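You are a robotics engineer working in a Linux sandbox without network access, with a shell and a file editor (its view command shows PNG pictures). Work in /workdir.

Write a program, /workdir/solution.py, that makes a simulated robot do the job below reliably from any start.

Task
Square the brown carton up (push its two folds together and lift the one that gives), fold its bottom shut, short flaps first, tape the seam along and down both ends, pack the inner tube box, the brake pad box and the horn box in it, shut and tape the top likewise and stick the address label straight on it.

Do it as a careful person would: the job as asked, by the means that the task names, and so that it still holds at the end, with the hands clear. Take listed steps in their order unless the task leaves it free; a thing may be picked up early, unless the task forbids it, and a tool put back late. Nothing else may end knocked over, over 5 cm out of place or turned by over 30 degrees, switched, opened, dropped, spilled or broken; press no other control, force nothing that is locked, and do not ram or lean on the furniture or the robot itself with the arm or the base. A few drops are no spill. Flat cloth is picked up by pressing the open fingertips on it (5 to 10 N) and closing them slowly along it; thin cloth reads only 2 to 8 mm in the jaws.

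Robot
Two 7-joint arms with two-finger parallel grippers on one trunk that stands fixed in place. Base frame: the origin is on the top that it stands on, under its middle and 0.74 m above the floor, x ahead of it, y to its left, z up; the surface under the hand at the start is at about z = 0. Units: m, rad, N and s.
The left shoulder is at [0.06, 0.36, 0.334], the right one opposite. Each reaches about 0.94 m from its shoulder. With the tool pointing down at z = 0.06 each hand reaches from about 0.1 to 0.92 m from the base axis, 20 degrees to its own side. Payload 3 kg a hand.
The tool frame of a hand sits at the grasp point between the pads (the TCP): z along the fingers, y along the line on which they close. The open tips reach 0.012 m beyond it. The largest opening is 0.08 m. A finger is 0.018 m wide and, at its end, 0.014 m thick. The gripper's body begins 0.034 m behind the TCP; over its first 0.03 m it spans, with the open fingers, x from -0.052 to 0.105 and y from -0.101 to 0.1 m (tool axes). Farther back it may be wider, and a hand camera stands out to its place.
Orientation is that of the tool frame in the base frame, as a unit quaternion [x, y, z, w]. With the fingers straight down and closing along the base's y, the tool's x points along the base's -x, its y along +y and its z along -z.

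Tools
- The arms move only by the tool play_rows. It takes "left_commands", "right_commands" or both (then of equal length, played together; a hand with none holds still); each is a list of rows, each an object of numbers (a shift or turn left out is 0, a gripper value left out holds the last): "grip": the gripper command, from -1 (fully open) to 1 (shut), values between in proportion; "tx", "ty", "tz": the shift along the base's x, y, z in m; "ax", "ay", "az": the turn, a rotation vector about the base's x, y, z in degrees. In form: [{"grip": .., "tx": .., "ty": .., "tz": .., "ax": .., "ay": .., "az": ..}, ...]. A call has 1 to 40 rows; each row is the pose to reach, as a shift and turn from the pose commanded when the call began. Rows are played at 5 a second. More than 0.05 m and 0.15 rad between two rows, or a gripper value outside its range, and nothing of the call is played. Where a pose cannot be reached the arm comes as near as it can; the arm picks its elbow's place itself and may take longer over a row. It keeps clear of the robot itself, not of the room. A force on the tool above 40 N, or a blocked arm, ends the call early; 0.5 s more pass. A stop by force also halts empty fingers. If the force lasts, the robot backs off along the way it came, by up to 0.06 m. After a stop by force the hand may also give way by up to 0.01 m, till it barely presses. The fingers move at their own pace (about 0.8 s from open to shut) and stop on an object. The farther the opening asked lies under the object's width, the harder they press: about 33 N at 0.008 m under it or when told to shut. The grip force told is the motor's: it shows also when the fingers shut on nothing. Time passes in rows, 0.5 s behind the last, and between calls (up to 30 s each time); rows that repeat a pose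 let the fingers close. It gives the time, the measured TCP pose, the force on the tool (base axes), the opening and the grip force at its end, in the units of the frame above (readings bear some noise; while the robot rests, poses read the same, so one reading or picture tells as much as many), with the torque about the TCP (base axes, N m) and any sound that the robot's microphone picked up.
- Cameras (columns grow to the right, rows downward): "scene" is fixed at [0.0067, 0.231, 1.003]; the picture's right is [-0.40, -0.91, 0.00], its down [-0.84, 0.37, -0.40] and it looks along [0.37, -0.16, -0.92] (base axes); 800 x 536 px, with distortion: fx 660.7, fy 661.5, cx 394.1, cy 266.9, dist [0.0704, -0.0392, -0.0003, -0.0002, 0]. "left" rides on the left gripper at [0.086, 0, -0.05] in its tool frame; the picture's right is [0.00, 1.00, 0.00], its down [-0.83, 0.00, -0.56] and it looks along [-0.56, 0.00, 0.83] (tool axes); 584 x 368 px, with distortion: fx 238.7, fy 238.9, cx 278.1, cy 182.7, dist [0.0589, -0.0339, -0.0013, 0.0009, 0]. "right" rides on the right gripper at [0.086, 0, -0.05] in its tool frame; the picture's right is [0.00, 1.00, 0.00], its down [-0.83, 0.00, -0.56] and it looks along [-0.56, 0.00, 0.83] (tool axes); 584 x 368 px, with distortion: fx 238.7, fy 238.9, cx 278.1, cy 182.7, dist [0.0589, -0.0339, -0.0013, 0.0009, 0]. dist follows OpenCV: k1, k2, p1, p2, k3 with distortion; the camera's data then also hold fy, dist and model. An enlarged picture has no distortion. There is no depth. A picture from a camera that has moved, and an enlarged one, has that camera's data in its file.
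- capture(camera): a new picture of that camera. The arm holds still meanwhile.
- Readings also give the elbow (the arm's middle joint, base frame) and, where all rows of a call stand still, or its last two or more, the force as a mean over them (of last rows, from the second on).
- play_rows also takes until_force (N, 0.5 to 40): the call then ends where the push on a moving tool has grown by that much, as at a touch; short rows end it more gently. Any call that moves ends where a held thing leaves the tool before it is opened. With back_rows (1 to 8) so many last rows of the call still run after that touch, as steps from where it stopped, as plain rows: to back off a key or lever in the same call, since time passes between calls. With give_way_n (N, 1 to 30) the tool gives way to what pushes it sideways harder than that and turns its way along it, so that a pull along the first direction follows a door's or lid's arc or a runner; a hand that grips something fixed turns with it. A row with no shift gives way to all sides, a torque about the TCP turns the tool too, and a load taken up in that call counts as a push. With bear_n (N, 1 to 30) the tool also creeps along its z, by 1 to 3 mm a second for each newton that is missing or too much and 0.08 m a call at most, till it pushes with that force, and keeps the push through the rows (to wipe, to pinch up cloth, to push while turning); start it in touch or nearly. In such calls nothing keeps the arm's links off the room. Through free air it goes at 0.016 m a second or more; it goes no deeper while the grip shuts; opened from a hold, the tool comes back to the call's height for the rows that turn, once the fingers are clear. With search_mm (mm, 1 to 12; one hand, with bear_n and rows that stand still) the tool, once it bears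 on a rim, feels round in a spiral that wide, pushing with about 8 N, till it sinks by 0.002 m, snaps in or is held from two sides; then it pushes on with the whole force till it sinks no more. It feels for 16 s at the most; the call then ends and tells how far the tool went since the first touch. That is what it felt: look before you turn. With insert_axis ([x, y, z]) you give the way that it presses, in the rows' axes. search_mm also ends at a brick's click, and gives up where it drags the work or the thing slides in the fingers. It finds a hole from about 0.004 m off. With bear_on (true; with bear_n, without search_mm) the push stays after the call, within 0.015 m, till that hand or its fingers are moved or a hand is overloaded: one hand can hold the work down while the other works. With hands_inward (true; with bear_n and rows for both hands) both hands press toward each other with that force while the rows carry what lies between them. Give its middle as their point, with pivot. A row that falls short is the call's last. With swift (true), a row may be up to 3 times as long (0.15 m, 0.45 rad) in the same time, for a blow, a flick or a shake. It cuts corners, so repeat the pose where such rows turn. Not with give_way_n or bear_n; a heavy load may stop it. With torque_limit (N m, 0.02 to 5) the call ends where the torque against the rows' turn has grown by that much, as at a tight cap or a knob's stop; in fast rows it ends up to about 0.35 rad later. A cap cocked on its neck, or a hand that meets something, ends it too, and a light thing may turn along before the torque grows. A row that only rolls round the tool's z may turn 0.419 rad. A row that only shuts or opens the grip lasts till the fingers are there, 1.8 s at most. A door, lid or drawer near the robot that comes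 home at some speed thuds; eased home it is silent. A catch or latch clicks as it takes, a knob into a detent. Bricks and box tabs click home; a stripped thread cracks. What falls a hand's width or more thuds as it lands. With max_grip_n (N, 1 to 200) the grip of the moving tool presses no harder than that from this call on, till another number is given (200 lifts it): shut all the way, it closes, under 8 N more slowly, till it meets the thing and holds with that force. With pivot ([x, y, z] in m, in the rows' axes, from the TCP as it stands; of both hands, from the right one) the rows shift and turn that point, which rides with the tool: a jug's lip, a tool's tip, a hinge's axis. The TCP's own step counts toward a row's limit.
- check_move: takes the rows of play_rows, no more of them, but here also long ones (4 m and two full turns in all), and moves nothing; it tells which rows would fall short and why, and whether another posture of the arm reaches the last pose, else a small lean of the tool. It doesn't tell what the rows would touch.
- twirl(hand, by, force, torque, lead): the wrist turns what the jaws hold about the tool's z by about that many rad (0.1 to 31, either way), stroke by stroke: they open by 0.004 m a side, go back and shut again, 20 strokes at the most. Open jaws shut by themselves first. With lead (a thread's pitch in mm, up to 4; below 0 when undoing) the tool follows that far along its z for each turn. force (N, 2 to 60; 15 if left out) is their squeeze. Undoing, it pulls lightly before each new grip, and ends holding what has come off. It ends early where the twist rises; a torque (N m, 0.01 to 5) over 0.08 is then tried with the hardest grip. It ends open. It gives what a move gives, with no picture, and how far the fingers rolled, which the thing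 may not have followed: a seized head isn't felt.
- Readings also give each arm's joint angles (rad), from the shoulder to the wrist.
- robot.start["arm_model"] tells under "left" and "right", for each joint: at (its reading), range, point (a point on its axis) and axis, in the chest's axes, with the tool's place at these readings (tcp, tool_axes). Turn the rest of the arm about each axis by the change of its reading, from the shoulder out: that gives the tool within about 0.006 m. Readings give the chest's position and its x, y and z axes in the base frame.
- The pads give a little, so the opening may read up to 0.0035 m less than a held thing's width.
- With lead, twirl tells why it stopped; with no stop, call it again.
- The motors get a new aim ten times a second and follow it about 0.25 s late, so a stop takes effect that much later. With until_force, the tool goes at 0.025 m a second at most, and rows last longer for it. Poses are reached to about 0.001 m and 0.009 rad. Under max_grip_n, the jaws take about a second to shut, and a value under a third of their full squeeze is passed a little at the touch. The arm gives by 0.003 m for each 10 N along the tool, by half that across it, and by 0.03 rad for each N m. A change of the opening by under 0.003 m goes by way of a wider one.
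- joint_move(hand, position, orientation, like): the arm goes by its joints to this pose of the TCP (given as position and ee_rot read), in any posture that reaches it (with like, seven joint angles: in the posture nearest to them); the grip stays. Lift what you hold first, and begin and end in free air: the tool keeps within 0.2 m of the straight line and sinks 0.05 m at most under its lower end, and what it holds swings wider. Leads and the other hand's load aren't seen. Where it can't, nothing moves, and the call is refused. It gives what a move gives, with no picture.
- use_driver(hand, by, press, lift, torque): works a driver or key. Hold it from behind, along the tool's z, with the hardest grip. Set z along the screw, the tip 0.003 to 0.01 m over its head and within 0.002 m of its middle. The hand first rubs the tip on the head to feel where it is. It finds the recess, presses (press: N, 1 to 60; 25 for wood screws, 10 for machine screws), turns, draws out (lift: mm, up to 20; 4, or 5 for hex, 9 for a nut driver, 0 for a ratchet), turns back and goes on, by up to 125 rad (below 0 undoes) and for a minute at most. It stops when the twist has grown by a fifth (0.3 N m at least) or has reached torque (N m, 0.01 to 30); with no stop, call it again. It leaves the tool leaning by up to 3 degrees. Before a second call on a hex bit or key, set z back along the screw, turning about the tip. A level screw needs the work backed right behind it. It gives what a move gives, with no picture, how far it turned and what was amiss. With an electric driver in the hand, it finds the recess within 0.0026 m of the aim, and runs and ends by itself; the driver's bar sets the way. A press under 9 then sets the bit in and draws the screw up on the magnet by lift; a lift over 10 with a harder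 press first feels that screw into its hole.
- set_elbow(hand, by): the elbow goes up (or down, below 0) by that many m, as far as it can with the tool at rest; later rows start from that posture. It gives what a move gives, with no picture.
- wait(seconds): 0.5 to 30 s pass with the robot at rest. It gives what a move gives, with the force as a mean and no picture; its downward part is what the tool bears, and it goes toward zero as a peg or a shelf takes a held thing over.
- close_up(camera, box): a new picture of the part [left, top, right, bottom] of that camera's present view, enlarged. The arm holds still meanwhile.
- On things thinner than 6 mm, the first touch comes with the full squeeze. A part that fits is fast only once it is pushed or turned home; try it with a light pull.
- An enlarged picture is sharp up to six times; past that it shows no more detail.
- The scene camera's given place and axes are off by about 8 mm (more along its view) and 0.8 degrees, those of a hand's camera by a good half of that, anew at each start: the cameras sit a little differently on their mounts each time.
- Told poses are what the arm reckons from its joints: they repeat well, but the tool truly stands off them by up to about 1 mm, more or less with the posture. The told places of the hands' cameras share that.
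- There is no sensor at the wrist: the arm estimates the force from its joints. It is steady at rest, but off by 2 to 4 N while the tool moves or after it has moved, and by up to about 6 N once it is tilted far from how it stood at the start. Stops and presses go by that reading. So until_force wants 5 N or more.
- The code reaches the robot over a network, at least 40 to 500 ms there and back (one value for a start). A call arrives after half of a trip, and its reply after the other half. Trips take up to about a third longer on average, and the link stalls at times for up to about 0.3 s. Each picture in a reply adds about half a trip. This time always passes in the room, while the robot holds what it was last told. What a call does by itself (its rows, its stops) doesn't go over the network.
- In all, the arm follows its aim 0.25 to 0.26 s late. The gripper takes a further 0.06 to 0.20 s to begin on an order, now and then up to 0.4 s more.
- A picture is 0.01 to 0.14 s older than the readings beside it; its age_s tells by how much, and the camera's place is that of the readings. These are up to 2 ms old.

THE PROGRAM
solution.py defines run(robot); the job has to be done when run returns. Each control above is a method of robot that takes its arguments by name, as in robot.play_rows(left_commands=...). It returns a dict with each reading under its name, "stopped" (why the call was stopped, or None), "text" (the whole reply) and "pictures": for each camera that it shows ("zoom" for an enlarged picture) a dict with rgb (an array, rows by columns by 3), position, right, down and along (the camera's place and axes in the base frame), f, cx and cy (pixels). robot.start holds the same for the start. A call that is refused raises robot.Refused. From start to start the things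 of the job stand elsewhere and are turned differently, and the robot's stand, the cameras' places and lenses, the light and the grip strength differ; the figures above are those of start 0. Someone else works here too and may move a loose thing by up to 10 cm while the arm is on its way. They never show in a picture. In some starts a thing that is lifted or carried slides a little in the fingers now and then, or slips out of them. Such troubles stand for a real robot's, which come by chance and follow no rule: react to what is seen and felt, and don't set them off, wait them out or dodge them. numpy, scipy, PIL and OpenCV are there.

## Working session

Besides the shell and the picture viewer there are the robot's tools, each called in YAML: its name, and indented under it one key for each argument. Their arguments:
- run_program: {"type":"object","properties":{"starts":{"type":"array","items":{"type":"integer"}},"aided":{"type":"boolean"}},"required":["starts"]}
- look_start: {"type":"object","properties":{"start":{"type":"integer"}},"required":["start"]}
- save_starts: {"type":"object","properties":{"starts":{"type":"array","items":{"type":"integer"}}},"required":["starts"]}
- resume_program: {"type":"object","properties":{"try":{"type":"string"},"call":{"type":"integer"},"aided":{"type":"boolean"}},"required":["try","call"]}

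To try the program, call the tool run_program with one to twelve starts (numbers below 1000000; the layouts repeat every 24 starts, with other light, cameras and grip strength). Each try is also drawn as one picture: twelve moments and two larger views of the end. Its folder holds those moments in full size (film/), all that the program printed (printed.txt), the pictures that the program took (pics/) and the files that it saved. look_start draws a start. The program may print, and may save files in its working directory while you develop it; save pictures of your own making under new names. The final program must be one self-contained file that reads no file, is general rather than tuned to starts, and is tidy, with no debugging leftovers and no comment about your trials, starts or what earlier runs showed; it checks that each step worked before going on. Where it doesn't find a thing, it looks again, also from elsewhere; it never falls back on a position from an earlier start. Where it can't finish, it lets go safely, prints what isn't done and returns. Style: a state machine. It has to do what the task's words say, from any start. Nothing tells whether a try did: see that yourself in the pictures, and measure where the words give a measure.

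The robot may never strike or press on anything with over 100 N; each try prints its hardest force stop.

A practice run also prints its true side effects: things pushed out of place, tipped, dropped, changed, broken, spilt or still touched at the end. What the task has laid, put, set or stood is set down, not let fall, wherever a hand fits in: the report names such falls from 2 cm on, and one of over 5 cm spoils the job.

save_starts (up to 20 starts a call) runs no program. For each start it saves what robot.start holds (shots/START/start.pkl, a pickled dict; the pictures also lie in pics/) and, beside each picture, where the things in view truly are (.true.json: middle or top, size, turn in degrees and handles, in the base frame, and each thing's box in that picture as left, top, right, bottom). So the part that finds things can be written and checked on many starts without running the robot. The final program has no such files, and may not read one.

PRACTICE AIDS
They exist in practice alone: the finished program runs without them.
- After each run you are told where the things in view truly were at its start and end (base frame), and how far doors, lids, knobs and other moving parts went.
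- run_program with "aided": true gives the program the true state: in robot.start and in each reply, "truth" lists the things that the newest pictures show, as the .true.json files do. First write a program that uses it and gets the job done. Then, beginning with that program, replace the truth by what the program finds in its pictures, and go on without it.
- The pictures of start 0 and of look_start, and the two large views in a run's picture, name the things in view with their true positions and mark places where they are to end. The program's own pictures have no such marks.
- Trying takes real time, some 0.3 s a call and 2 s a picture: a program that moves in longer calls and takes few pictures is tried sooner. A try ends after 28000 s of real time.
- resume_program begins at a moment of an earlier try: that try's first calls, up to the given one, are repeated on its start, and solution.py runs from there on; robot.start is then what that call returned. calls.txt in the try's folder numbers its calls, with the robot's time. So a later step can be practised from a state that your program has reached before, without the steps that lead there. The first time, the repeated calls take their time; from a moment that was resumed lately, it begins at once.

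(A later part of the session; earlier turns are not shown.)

View /workdir/tmp/m.png

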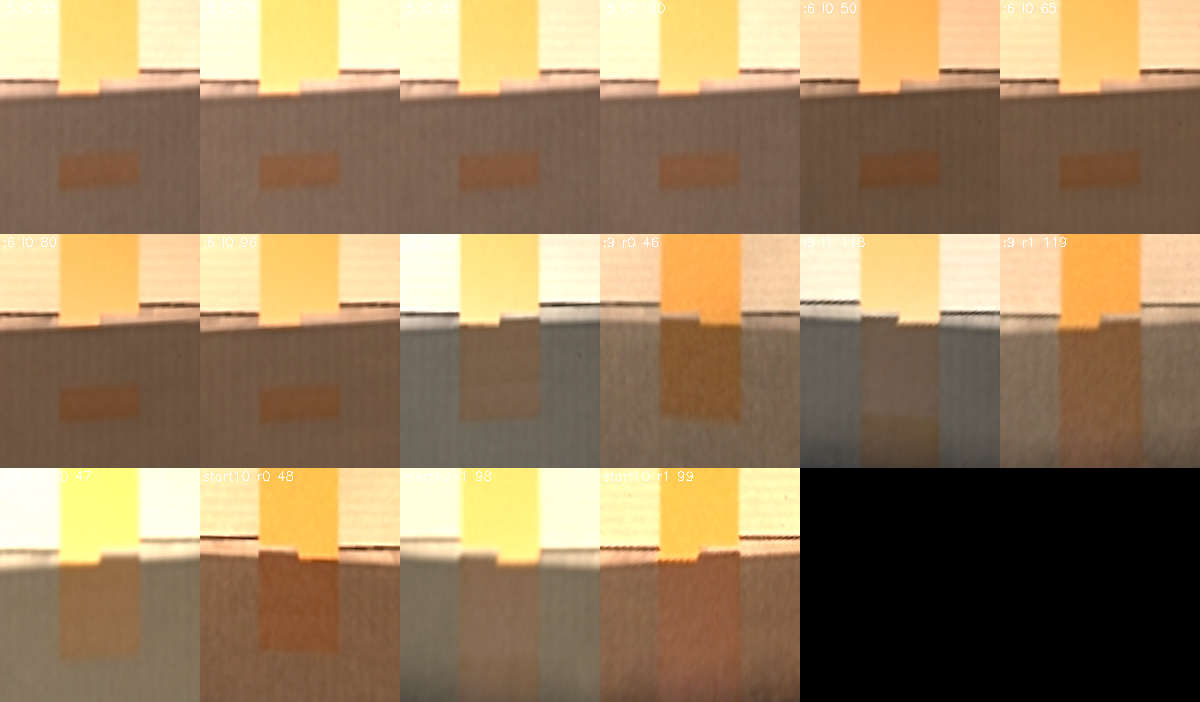

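```bash
cd /workdir; wc -l src/*.py; cat src/job.py
```

```text
   158 src/core.py
   154 src/dev.py
    32 src/devbase.py
   275 src/eye.py
   625 src/job.py
   236 src/kin.py
   199 src/look.py
   237 src/nav.py
   339 src/plans.py
   139 src/things.py
  2394 total


SPOT = vec(0.274, 0, 0)
WORK_ZONE = np.stack(np.meshgrid(np.arange(0.15, 0.43, 0.02), np.arange(-0.225, 0.22, 0.02), 0.02), -1).reshape(-1, 3)
NOTHING = np.zeros((0, 3))
# The angles that the flaps are bent to, and those at which they come to rest.
SPREAD = {"long": (106, -53), "short": (120, -62)}
OVERFOLD = ((132, 68), (122, 59))
# The seconds for which a fold is held, so that its crease sets.
CREASING = 5
# The roller's press, which alone keeps the carton from following the tape while the left hand changes its hold.
ROLLER_PRESS = 16
# The push at which open fingers stop on their way down round a thing.
TOUCH = 15
# The legs of a drag; it meets the thing slowly.
DRAGGING = (2, 0.025), (3, 0.003), (5, 0.008), (6, 0.025)
# The state to go back to when one has failed, if not the same.
RETRY = {"square": "make_room", "tape": "fold_long", "check_tape": "fold_long"}
MOST_STEPS = 70


def room_to(blocks, points):
    return min(block.distance(points).min() for block in blocks)


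def hand_points(plan):
    finger = np.concatenate([FINGER_SKIN, FINGER_SKIN @ MIRROR, HAND_SKIN])
    return np.concatenate([pose.p + finger @ pose.R.T for path in plan.values() for pose in path])


class Handler(Looker):
    """The ways of handling things that several steps share."""

    def __init__(self, robot):
        super().__init__(robot)
        self.held, self.holding = {}, {}
        self.gun_home = self.handle_seen = None

    def begin(self, name, options, need=0.0, **limits):
        """Go to the start of the best plan for work on a thing, and make sure that the thing is still there."""
        plan = self.approach(options, need, **limits)
        self.confirm(name, list(plan))
        return plan

    def begin_on_carton(self, options, whole=False, **limits):
        instead = {"carton": self.carton.body() if whole else None}
        return self.begin("carton", options, -0.005, touching=("carton",), instead=instead, **limits)

    def follow(self, plan, *legs):
        """Play a plan in legs: the waypoint that each ends before, the length of its steps, the seconds to stay."""
        first = 1
        for last, step, *stay in legs:
            paths = {h: path[first:last] for h, path in plan.items() if path[first:last]}
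            self.go(**paths, step=step, spin=min(0.13, 7 * step), hold=1)
            if stay:
                self.wait(*stay)
            first = last

    def expect(self, carton, *others):
        """Look whether the carton is now as expected, or like one of the others."""
        self.note("carton", carton)
        return self.find("carton", others=others)

    def centre(self, spot=SPOT, within=0.012):
        """Shift the carton to the spot, square to the robot, if it is not there."""
        carton, goal = self.carton, self.carton.aligned(spot)
        if (np.abs([*(carton.p - goal.p)[:2], carton.yaw - goal.yaw]) > within * vec(1, 2, 6)).any():
            awkward = self.choose(shift_plans(carton, goal), ("carton",), {"carton": None}, 0.006)[0] < 0.005
            plan = self.begin_on_carton(shift_plans(carton, goal, awkward), tries=64, enough=0.015 if awkward else 0.025)
            self.follow(plan, (2, 0.02), (3, 0.006), (-1, 0.008), (None, 0.03))
            self.expect(goal, carton)

    def grasp(self, hand, name, load, widths):
        self.grip(hand, SHUT)
        if not widths[0] < self.width(hand) < widths[1]:
            self.grip(hand, OPEN)
            raise Trouble("the fingers missed the " + name)
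        thing, pose = self.things[name], self.aim[hand]
        self.held[hand], self.load[hand] = name, load
        self.holding[hand] = Pose((pose.p - thing.p) @ thing.R, thing.R.T @ pose.R)
        self.forget(name)

    def holds(self, hand):
        if self.width(hand) < 0.008:
            raise Trouble("the %s has slipped out" % self.held[hand])

    def release(self, hand, grip):
        self.holds(hand)
        self.grip(hand, grip)
        self.load[hand] = []
        del self.held[hand]

    def pick_box(self, name, grasps, hands=HANDS):
        """Pick a box up; gives the hand."""
        thing = self.things[name]
        (hand, path), = self.begin(name, pick_plans(thing, grasps, hands), touching=(name,), tries=250, enough=0.015).items()
        self.go(**{hand: path[1:]}, step=0.015, hold=1, until_force=TOUCH)
        self.grasp(hand, name, BOX_LOAD, (0.024, 0.076))
        self.go(**{hand: [pose.moved(0) for pose in path[1::-1]]}, step=0.02)
        self.holds(hand)
        return hand

    def packable(self, name, thing, margin):
        """Whether a box that stands like this can be picked up when its turn comes, with the open carton at the spot."""
        instead = dict.fromkeys(list(PACKING)[:list(PACKING).index(name) + 1])
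        if self.carton.end == 0:
            flaps = {kind: rest for kind, (_, rest) in SPREAD.items()}
            instead["carton"] = Carton(SPOT + 0.015 * Y, UPRIGHT).folded(**flaps).block()
        plans = pick_plans(thing, [(0, PACKING[name][3], 0)])
        return self.choose(plans, instead=instead, enough=margin + 0.001)[0] > margin

    def free_places(self, name, keep_clear, spacing):
        """Places on the bare table for a box, the nearest first."""
        box = self.things[name]
        grid = np.stack(np.meshgrid(np.arange(0.12, 0.67, 0.025), np.arange(-0.7, 0.72, 0.025), box.p[2]), -1).reshape(-1, 3)
        for hand in HANDS:
            grid = grid[np.linalg.norm((grid - SHOULDER[hand])[:, :2], axis=1) > 0.25]
        for block in self.gun_home.blocks("gun").values():
            grid = grid[np.min([block.distance(grid + d * Y) for d in (0, 0.06, 0.12, 0.18)], 0) > 0.09]
        others = [block for key, block in self.blocks.items() if key not in ("leaflet", "carton")]
        for p in sorted(grid[self.blocks["leaflet"].distance(grid) > 0.13], key=lambda p: np.linalg.norm(p - box.p)):
            for yaw in (0, 90, 45, 135):
                place = box.placed(p, turn(Z, rad(yaw)))
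                points = place.points()
                if place.block().distance(keep_clear).min() > 0.02 and room_to(others, points) > spacing and self.on_table(points):
                    yield place

    def set_box_down(self, hand, keep_clear):
        """Set the held box on a free place from which it can be packed; failing that, within the other hand's reach."""
        name, hold = self.held[hand], self.holding[hand]
        for clear, spacing, suits in ((keep_clear, 0.045, lambda place: self.packable(name, place, 0.018)),
                                      (keep_clear, 0.025, lambda place: self.packable(name, place, 0.012)),
                                      (keep_clear, 0.025, lambda place: self.packable(name, place, 0.007)),
                                      (self.carton.points(), 0.045, lambda place: self.ease(place, (other(hand),), 12) > 0.014)):
            for place in self.free_places(name, clear, spacing):
                poses = [hold.on(place.p + 0.001 * Z, turn(Z, end) @ place.R) for end in (0, math.pi)]
                room, plan, tracks = self.choose([{hand: lifted(hand, pose)[::-1] + [pose]} for pose in poses], enough=0.016)
                if room > 0.015 and suits(place):
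                    self.enter(plan, tracks)
                    self.move(**{hand: plan[hand][1:]}, step=0.012, hold=1)
                    self.release(hand, OPEN)
                    self.note(name, place)
                    return self.go(**{hand: plan[hand][1::-1]}, step=0.02)
        raise Trouble("there is no free place for the " + name)

    def ease(self, box, hands, tries=60):
        """The room that these hands have to pick a box up."""
        own = {name: None for name in BOXES if self.things[name] is box}
        return self.choose(pick_plans(box, any_grasps(box), hands), instead=own, enough=0.015, tries=tries)[0]

    def draw_out(self, name):
        """Slide a box by its top to where a grasp fits, away from the nearer arm's base."""
        box = self.things[name]
        out = min((box.p - shoulder for shoulder in SHOULDER.values()), key=np.linalg.norm)
        self.forget(name)
        goals = [box.placed(box.p + far * heading(way), box.R) for far in (0.04, 0.07, 0.1) for way in range(0, 360, 30)
                 if heading(way) @ out > -0.02]
        goals = [goal for goal in goals if self.on_table(goal.points())
                 and room_to(self.blocks.values(), np.linspace(box.points(), goal.points(), 4)) > 0.008]
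        goal = max([box] + goals, key=lambda goal: self.ease(goal, HANDS, 40))
        self.note(name, box)
        if goal is not box:
            spots = [vec(along * box.size[0], 0, box.p[2] - 0.002) for along in (0, 0.28, -0.28)]
            plans = drag_plans(box, goal, spots, SHUT, (0, 20, -20, 40, -30))
            self.follow(self.begin(name, plans, touching=(name,), tries=len(plans), enough=0.015), *DRAGGING)
            self.note(name, goal)
        return self.find(name, ("left",))

    def move_box(self, names, keep_clear):
        """Move the one of these boxes that is the easiest to get at."""
        name = max(names, key=lambda name: self.ease(self.things[name], HANDS))
        box = self.find(name, ("left",))
        if self.ease(box, HANDS, 250) < 0.011:
            box = self.draw_out(name)
        hands = HANDS[:1] if self.ease(box, HANDS[:1], 24) > 0.014 else HANDS
        self.set_box_down(self.pick_box(name, any_grasps(box), hands), keep_clear)

    def gun_in_reach(self, gun, margin, idle=HOLDING):
        """Whether the right hand can pick the gun up from there while the left one holds the carton."""
        instead = {**gun.blocks("gun"), "carton": None}
        return self.choose([{"right": gun_path(gun)}], gun.solids, instead, margin + 0.001, idle=idle)[0] > margin

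    def fetch_gun(self, hand):
        gun = self.things["gun"]
        path = self.begin("gun", [{hand: gun_path(gun)}], -0.005, touching=gun.solids)[hand]
        self.go(**{hand: path[1]}, step=0.02, hold=1, until_force=TOUCH)
        self.grasp(hand, "gun", gun_load(), (0.012, 0.028))
        self.handle_seen = self.handle_width(hand)
        self.go(**{hand: path[2]}, step=0.01)
        self.go(**{hand: path[3:]}, step=0.02)
        return self.gun_grip(hand)

    def gun_grip(self, hand):
        """The hand's pose on the held gun, whose head may sink between the pads; the load follows it."""
        self.holds(hand)
        grown = 1 - self.handle_seen / max(self.handle_width(hand), 0.001)
        if grown < -0.3:
            raise Trouble("the gun has turned in the fingers")
        sunk = np.interp(grown, (-0.3, 0, 0.38, 0.56, 0.78), (-16, 0, 20.5, 26.3, 33))
        grip = Pose(GRIP.p, turn(Y, -rad(sunk)) @ GRIP.R)
        self.load[hand] = gun_load(grip)
        return grip

    def gun_places(self, keep_clear):
        """Free places for the gun that leave these points clear, those nearest to its first place first."""
        shifts = itertools.product(np.arange(-0.024, 0.13, 0.012), np.arange(0.024, -0.25, -0.012))
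        taken = np.concatenate([thing.points() for name, thing in self.things.items() if name != "gun"] + [keep_clear])
        for shift in sorted(shifts, key=np.linalg.norm):
            place = self.gun_home.varied((*shift, 0))
            if room_to(place.blocks("gun").values(), taken) > 0.012 and self.on_table(place.points()):
                yield place

    def astray(self, gun):
        """How far the gun is from its own place; a turn counts too."""
        middles = [thing.at(-0.14, 0.05, 0) for thing in (gun, self.gun_home)]
        return max(np.linalg.norm(middles[0] - middles[1]), 0.1 * np.linalg.norm(rotvec(gun.R @ self.gun_home.R.T)))

    def home_places(self):
        return list(itertools.takewhile(lambda place: self.astray(place) < 0.035, self.gun_places(NOTHING)))

    def lay_gun(self, hand, keep_clear=None):
        """Lay the gun down in its own place; failing that, or with points to keep clear, where it is easy to pick up."""
        idle = PARKED if keep_clear is None or hand == "left" else HOLDING
        easy = (place for place in self.gun_places(NOTHING if keep_clear is None else keep_clear)
                if self.gun_in_reach(place, 0.014, idle))
        for group in (self.home_places() if keep_clear is None else [], easy, easy, easy):
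            places = list(itertools.islice(group, 25))
            plans = gun_down_plans(hand, places)
            room, plan, tracks = self.choose(plans, enough=0.012, tries=25)
            if room > 0.004:
                self.enter(plan, tracks)
                self.follow(plan, (3, 0.015))
                self.move(**{hand: plan[hand][3]}, step=0.006, hold=1)
                self.release(hand, OPEN)
                self.note("gun", places[plans.index(plan)])
                return self.go(**{hand: plan[hand][4]})
        raise Trouble("there is no free place for the gun")

    def park_gun(self, keep_clear):
        """Where the gun lies too near the right arm's base, the left hand first brings it within reach."""
        hand = "right" if self.gun_in_reach(self.find("gun", ("right",)), 0.004, PARKED) else "left"
        self.fetch_gun(hand)
        self.lay_gun(hand, keep_clear if hand == "right" else NOTHING)

    def make_way(self, plans_for, xs, enough=0.01):
        """Shift the carton to one of these distances from the robot if the plans that come next lack room where it is."""
        def room(carton):
            return self.choose(plans_for(carton), ("carton",), {"carton": None}, enough, 20)[0]

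        if room(self.carton) < enough:
            best = max((self.carton.aligned(x * X) for x in xs), key=room)
            if room(best) > room(self.carton) + 0.002:
                self.centre(best.p, 0.004)

    def hold_carton(self):
        """The left hand holds the carton down behind the gun."""
        u, plans = self.carton.along, []
        for tilt, camera in itertools.product((0, 15), (u, -u)):
            press = touch(self.carton.top(-0.06), Z, lean(-u, tilt, camera), OPEN)
            plans.append({"left": [raised(press, height) for height in (0.07, 0.01, -0.004)]})
        plan = self.approach(plans, -0.005, instead={"carton": self.carton.body()})
        self.follow(plan, (2, 0.02))
        self.move(left=plan["left"][2], step=0.003, hold=1)

    def flaps_shut(self, hands, *others):
        """Whether both long flaps are seen to be shut, and not sprung back."""
        shut = self.carton.folded(short=90, long=90)
        self.note("carton", shut)
        sprung = [shut.folded(long=pair) for pair in ((48, 90), (90, 48), (48, 48))]
        return self.find("carton", hands, [*sprung, *others]).pair("long").min() > 75

    def lift(self, hand, height=0.09):
        self.busy.discard(hand)
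        return self.move(**{hand: self.aim[hand].moved(height * Z)}, step=0.02)
< truncated lines 287-338 >
..."there is no room to square the carton up")
        boxes = [name for name in blocking if name in BOXES]
        if boxes:
            self.move_box(boxes, keep_clear)
        elif blocking:
            self.park_gun(keep_clear)
        elif place is not self.carton:
            spots = [vec(along, across, 0.0058 - place.p[2]) for along in (0, 0.07, -0.07) for across in (0, 0.07)]
            self.follow(self.begin_on_carton(drag_plans(self.carton, place, spots, OPEN), tries=200), *DRAGGING)
            if np.linalg.norm(self.expect(place, self.carton).p - place.p) > 0.015:
                raise Trouble("the flat carton did not follow the fingers")
            return "square"
        return "make_room" if blocking else "square"

    def square(self):
        carton = self.carton
        others = [block for name, block in self.blocks.items() if name != "carton"]
        options = sorted(square_plans(carton), key=lambda o: o[0] + 0.5 * abs(carton.p[1] + 0.08 - o[1]))
        options = [option for option in options if room_to(others, overfolded(carton, option[1]).points()) > 0.002]
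        plan = self.begin_on_carton([plan for _, _, plan in options], enough=0.015)
        shift = next(shift for _, shift, option in options if option is plan)
        self.follow(plan, (2, 0.03), (3, 0.01), (4, 0.003))
        if min(self.force("left") @ -carton.along, self.force("right") @ carton.along) < 3 and carton.corner < 10:
            raise Trouble("the fingers missed the folds")
        lifted = len(plan["left"])
        self.follow({h: path[3:] for h, path in plan.items()}, (lifted - 4, 0.006), (lifted - 3, 0.03),
                    (lifted + 1, 0.006, CREASING), (None, 0.015))
        middle = carton.p + (shift - 0.08 * math.cos(rad(carton.corner))) * carton.along
        others = [Carton(middle + 0.08 * math.cos(rad(a)) * carton.along, carton.R, a) for a in (FLAT, 20, 45, 65)]
        if self.expect(Carton(middle, carton.R, 86), *others).corner < 78:
            raise Trouble("the carton did not stay square")
        return "invert"

    def quarter_turn(self, R, places, leans):
        def ways(start):
            return [(goal, plan) for goal in (start.resting(x * X, R) for x in places)
                    for plan in turn_plans(start, goal, leans)]

        self.make_way(lambda carton: [plan for _, plan in ways(carton)], (0.33, 0.3, SPOT[0]), 0.002)
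        start, options = self.carton, ways(self.carton)
        plan = self.begin_on_carton([plan for _, plan in options], tries=20, enough=0.02)
        self.follow(plan, (2, 0.02), (3, 0.006), (4, 0.01), (-6, 0.02), (-2, 0.007), (-1, 0.008), (None, 0.03))
        self.turned(next(goal for goal, option in options if option is plan), start)

    def turned(self, goal, start):
        if abs(self.expect(goal, start).R[2] @ goal.R[2]) < 0.9:
            raise Trouble("the carton did not turn over")

    def invert(self):
        if not self.carton.standing:
            self.quarter_turn(INVERTED, SPOT[:1], (0, 10, 20, -10))
        return "spread_long"

    def spread(self, kind):
        till, rest = SPREAD[kind]
        plan = self.begin_on_carton(spread_plans(self.carton, kind, till), whole=True)
        self.follow(plan, (2, 0.02), (9, 0.005, CREASING), (None, 0.015))
        if self.expect(self.carton.folded(**{kind: rest}), self.carton).pair(kind).max() > rest + 15:
            raise Trouble("the %s flaps did not stay open" % kind)

    def spread_long(self):
        self.centre()
        self.spread("long")
        return "spread_short" if self.carton.end and self.to_pack else "fold_short"

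    def spread_short(self):
        self.centre()
        self.spread("short")
        return "pack"

    def fold_short(self):
        self.centre(within=0.025)
        till, rest = OVERFOLD[self.carton.end]
        plan = self.begin_on_carton(short_plans(self.carton, till), whole=True)
        self.follow(plan, (2, 0.02), (-2, 0.005, CREASING), (None, 0.02))
        if self.expect(self.carton.folded(short=rest), self.carton).pair("short").min() < 40:
            raise Trouble("the short flaps did not stay in")
        return "fold_long"

    def fold_long(self):
        if not self.gun_in_reach(self.things["gun"], 0.004):
            self.park_gun(WORK_ZONE)
            return "fold_long"
        self.centre()
        self.make_way(lambda carton: [{"right": tape_path(carton)}], (0.262, 0.25))
        carton = self.carton
        limits = dict(touching=("carton",), instead={"carton": carton.body()})
        gun_ways = [self.choose([{"right": path}], GUN.solids, limits["instead"], shared=7, idle=HOLDING)[2]
                    for path in (gun_path(self.things["gun"]), tape_path(carton))]
        if not all(gun_ways):
            raise Trouble("the gun is out of reach")
        later = {"left": swept("right", np.concatenate([way["right"][:10] for way in gun_ways]), gun_load())}
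        near = self.choose(near_plans(carton), later=later, **limits)[2]
        plan = self.begin_on_carton(far_plans(carton), whole=True, later={"right": near and swept("left", near["left"])})
        self.follow(plan, (2, 0.01), (11, 0.004), (None, 0.025))
        self.busy = {"right"}
        plan = self.approach(near_plans(carton), -0.005, later=later, **limits)
        self.follow(plan, (2, 0.02), (-3, 0.004), (-1, 0.01), (None, 0.003))
        self.note("carton", carton.folded(short=90, long=90))
        self.busy = {"left"}
        self.go(right=self.aim["right"].moved(0.08 * Z + 0.04 * X), step=0.02)
        if not self.flaps_shut(("right",), carton.folded(short=90)):
            raise Trouble("the long flaps did not close")
        return "tape"

    def bring_gun(self, grip):
        """Carry the gun to the carton's left end; gives the hand's pose on it as it is there."""
        for _ in range(3):
            self.approach([{"right": tape_path(self.carton, grip)}], -0.015, shared=10, instead={"carton": self.carton.body()})
            before, grip = grip, self.gun_grip("right")
            if stride(before, grip) < 0.6:
                return grip
        raise Trouble("the gun keeps turning in the fingers")

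    def start_tape(self, grip):
        """Stick the tape to the left end wall and roll it up and onto the top; corrects the grip by what is felt."""
        legs = tape_legs(self.carton, grip)
        self.go(right=legs["come"], step=0.02, hold=3)
        free, self.heard = self.force("right"), ""
        for deeper in np.outer((0, 0.002, 0.004, 0.006), self.carton.along):
            self.go(right=legs["stick"][0].moved(deeper), step=0.005, hold=3)
            if "rip" in self.heard:
                break
        else:
            raise Trouble("the tape did not take hold")
        self.go(right=[pose.moved(deeper) for pose in legs["climb"]] + legs["round"], step=0.008)
        for _ in range(6):
            self.go(right=tape_legs(self.carton, grip)["press"], step=0.004, hold=3)
            excess = self.force("right")[2] - free[2] - ROLLER_PRESS
            if abs(excess) < 4:
                return self.go(right=tape_legs(self.carton, grip)["start"], step=0.008)
            grip.p[0] -= excess / 4500
        raise Trouble("the roller does not bear on the carton")

    def tape(self):
        self.find("gun", ("right",))
        grip = self.bring_gun(self.fetch_gun("right"))
        self.start_tape(grip)
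        legs = tape_legs(self.carton, grip)
        self.busy = {"right"}
        self.lift("left")
        self.park("left")
        self.go(right=legs["cross"], step=0.01, spin=0.05, hold=2)
        self.hold_carton()
        self.go(right=legs["descend"], step=0.006, spin=0.05, hold=1)
        self.heard = ""
        self.go(right=legs["cut"], step=0.008, spin=0.04, hold=1)
        if "snap" not in self.heard:
            self.go(right=gun_pose(self.carton, grip, 0.127, -0.044, 62), step=0.002, spin=0.03, hold=2)
        self.go(right=legs["leave"], step=0.015)
        if "snap" not in self.heard:
            raise Trouble("the tape was not cut")
        self.lift("left")
        self.busy = set()
        self.lay_gun("right", None if self.carton.end else WORK_ZONE)
        return "check_tape"

    def check_tape(self):
        if not self.flaps_shut(HANDS):
            raise Trouble("the flaps have come open")
        self.note("carton", self.carton.folded(short=90, long=90))
        if not all(self.taped(hand) for hand in HANDS):
            raise Trouble("the tape does not cover the seam and both ends")
        return "label" if self.carton.end else "lay_down"

    def lay_down(self):
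        if self.carton.standing and not self.carton.end:
            self.centre()
            self.quarter_turn(ON_BACK, (0.29, 0.31), (70, 80, 60))
        return "stand_up"

    def stand_up(self):
        if self.carton.standing:
            return "spread_long" if self.carton.end else "lay_down"
        self.make_way(lambda carton: tip_plans(carton, carton.resting(SPOT, UPRIGHT)), (0.29, 0.262, 0.25))
        start, goal = self.carton, self.carton.resting(SPOT, UPRIGHT)
        self.follow(self.begin_on_carton(tip_plans(start, goal)), (3, 0.015), (-2, 0.01), (None, 0.025))
        self.turned(goal, start)
        return "spread_long"

    def pack(self):
        self.centre(within=0.03)
        name = self.to_pack[0]
        if not self.packable(name, self.find(name, ("left",)), 0.003):
            self.move_box([name], WORK_ZONE)
            return "pack"
        hand = self.pick_box(name, [(0, PACKING[name][3], 0)])
        plan = self.begin("carton", pack_plans(self.carton, name, self.things[name], hand), -0.005, instead={"carton": None})
        self.follow(plan, (2, 0.025), (3, 0.01))
        self.release(hand, gap(self.width(hand) + 0.01))
        self.go(**{hand: plan[hand][1]}, step=0.01)
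        self.go(**{hand: plan[hand][0]})
        self.find("carton")
        if not self.in_carton(name):
            raise Trouble("the %s is not in the carton" % name)
        self.to_pack.pop(0)
        return "pack" if self.to_pack else "fold_short"

    def label(self):
        self.centre(within=0.025)
        label, carton = self.find("label", ("left",)), self.carton
        scooping = dict(touching=label.solids, enough=0.015)
        laying = dict(touching=("carton",), instead={"carton": carton.body()}, enough=0.015)
        hand, face = max(itertools.product(HANDS, (1, -1)), key=lambda way: min(
            self.choose(scoop_plans(label, *way), **scooping)[0], self.choose(lay_plans(carton, *way), **laying)[0]))
        plan = self.begin("label", scoop_plans(label, hand, face), -0.005, **scooping)
        self.follow(plan, (2, 0.02), (8, 0.004), (9, 0.005), (None, 0.02))
        self.load[hand] = [(0, 0, z, 0.04) for z in (0.03, 0.08)]
        plan = self.approach(lay_plans(carton, hand, face), -0.005, **laying)
        self.follow(plan, (5, 0.005), (6, 0.02), (7, 0.003), (10, 0.005), (None, 0.02))
        self.load[hand] = []
        across = (plan[hand][0].p - carton.p) @ carton.across
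        self.stuck = self.find_stuck(LABEL.placed(carton.top(0, across, 0.001), turn(Z, carton.yaw + math.pi / 2)))
        return "press_label"

    def press_label(self):
        label = self.stuck
        plan = self.approach(press_plans(label), -0.005, touching=("carton",))
        self.follow(plan, (2, 0.02), (-1, 0.004), (None, 0.03))
        skew = math.degrees(self.find_stuck(label).yaw - self.find("carton").yaw) - 90
        if abs(skew) > 8:
            print("The label is %.0f degrees off straight." % abs(skew))
        return "put_back"

    def put_back(self):
        """Bring the gun back to its own place, from which the carton may have to give way; it may take both hands."""
        gun = self.find("gun", ("right",))
        if self.astray(gun) < 0.043:
            return "finish"
        self.centre(vec(0.29, max(self.gun_home.at(-0.187, 0.0335, 0)[1] + 0.27, self.carton.p[1]), 0))
        self.forget("gun")
        hand = max(HANDS[::-1], key=lambda h: min(self.choose(gun_down_plans(h, places), enough=0.008, tries=25)[0]
                                                  for places in (self.home_places(), [gun])))
        self.note("gun", gun)
        self.fetch_gun(hand)
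        self.lay_gun(hand)
        if self.astray(self.things["gun"]) > self.astray(gun) - 0.005:
            raise Trouble("the gun does not get back to its place")
        return "put_back"

    def finish(self):
        for hand in HANDS:
            self.park(hand)
        return "done"

    def recover(self):
        """Get the hands clear, look for what they have lost, put down what they hold, and look at the carton anew."""
        for hand in HANDS:
            if hand in self.held and self.width(hand) < 0.008:
                name, pose = self.held.pop(hand), self.pose(hand)
                thing, R = self.things[name], pose.R @ self.holding[hand].R.T
                p = pose.p - R @ self.holding[hand].p
                self.note(name, thing.placed((*p[:2], thing.p[2]), turn(Z, math.atan2(R[1, 0], R[0, 0]))))
                self.lost.append(name)
            if hand not in self.held:
                self.load[hand] = []
                self.grip(hand, gap(self.width(hand) + 0.02))
        self.busy = set()
        heights = {h: np.interp(self.aim[h].p[2], (0.1, 0.2, 0.4, 0.5), (0.18, 0.1, 0.09, 0)) for h in HANDS}
        self.move(**{h: self.aim[h].moved(heights[h] * Z) for h in HANDS}, step=0.02)
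        try:
            if self.things:
                block = self.carton.block()
                self.blocks["carton"] = Block(block.p, block.R, block.size + 0.1)
                self.find("carton", [h for h in HANDS if h not in self.held], self.carton.mishaps())
        finally:
            for hand, name in list(self.held.items()):
                if name == "gun":
                    self.lay_gun(hand, WORK_ZONE)
                else:
                    self.set_box_down(hand, WORK_ZONE)
        while self.lost:
            name = self.lost.pop()
            self.find(name, others=self.things[name].mishaps())

    def step(self, state):
        return getattr(self, state)()

    def run(self, state="survey"):
        failures, shaken = collections.Counter(), False
        for _ in range(MOST_STEPS):
            try:
                if shaken:
                    self.recover()
                state, shaken = self.step(state), False
            except (Trouble, self.robot.Refused) as trouble:
                print("%s: %s" % (state, trouble))
                failures[state] += 1
                if failures[state] > 3:
                    break
                state, shaken = RETRY.get(state, state), True
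            if state == "done":
                return
        with contextlib.suppress(Trouble, self.robot.Refused):
            self.recover()
        print("Not done: the step %s and those after it." % state)


def run(robot):
    Job(robot).run()
```

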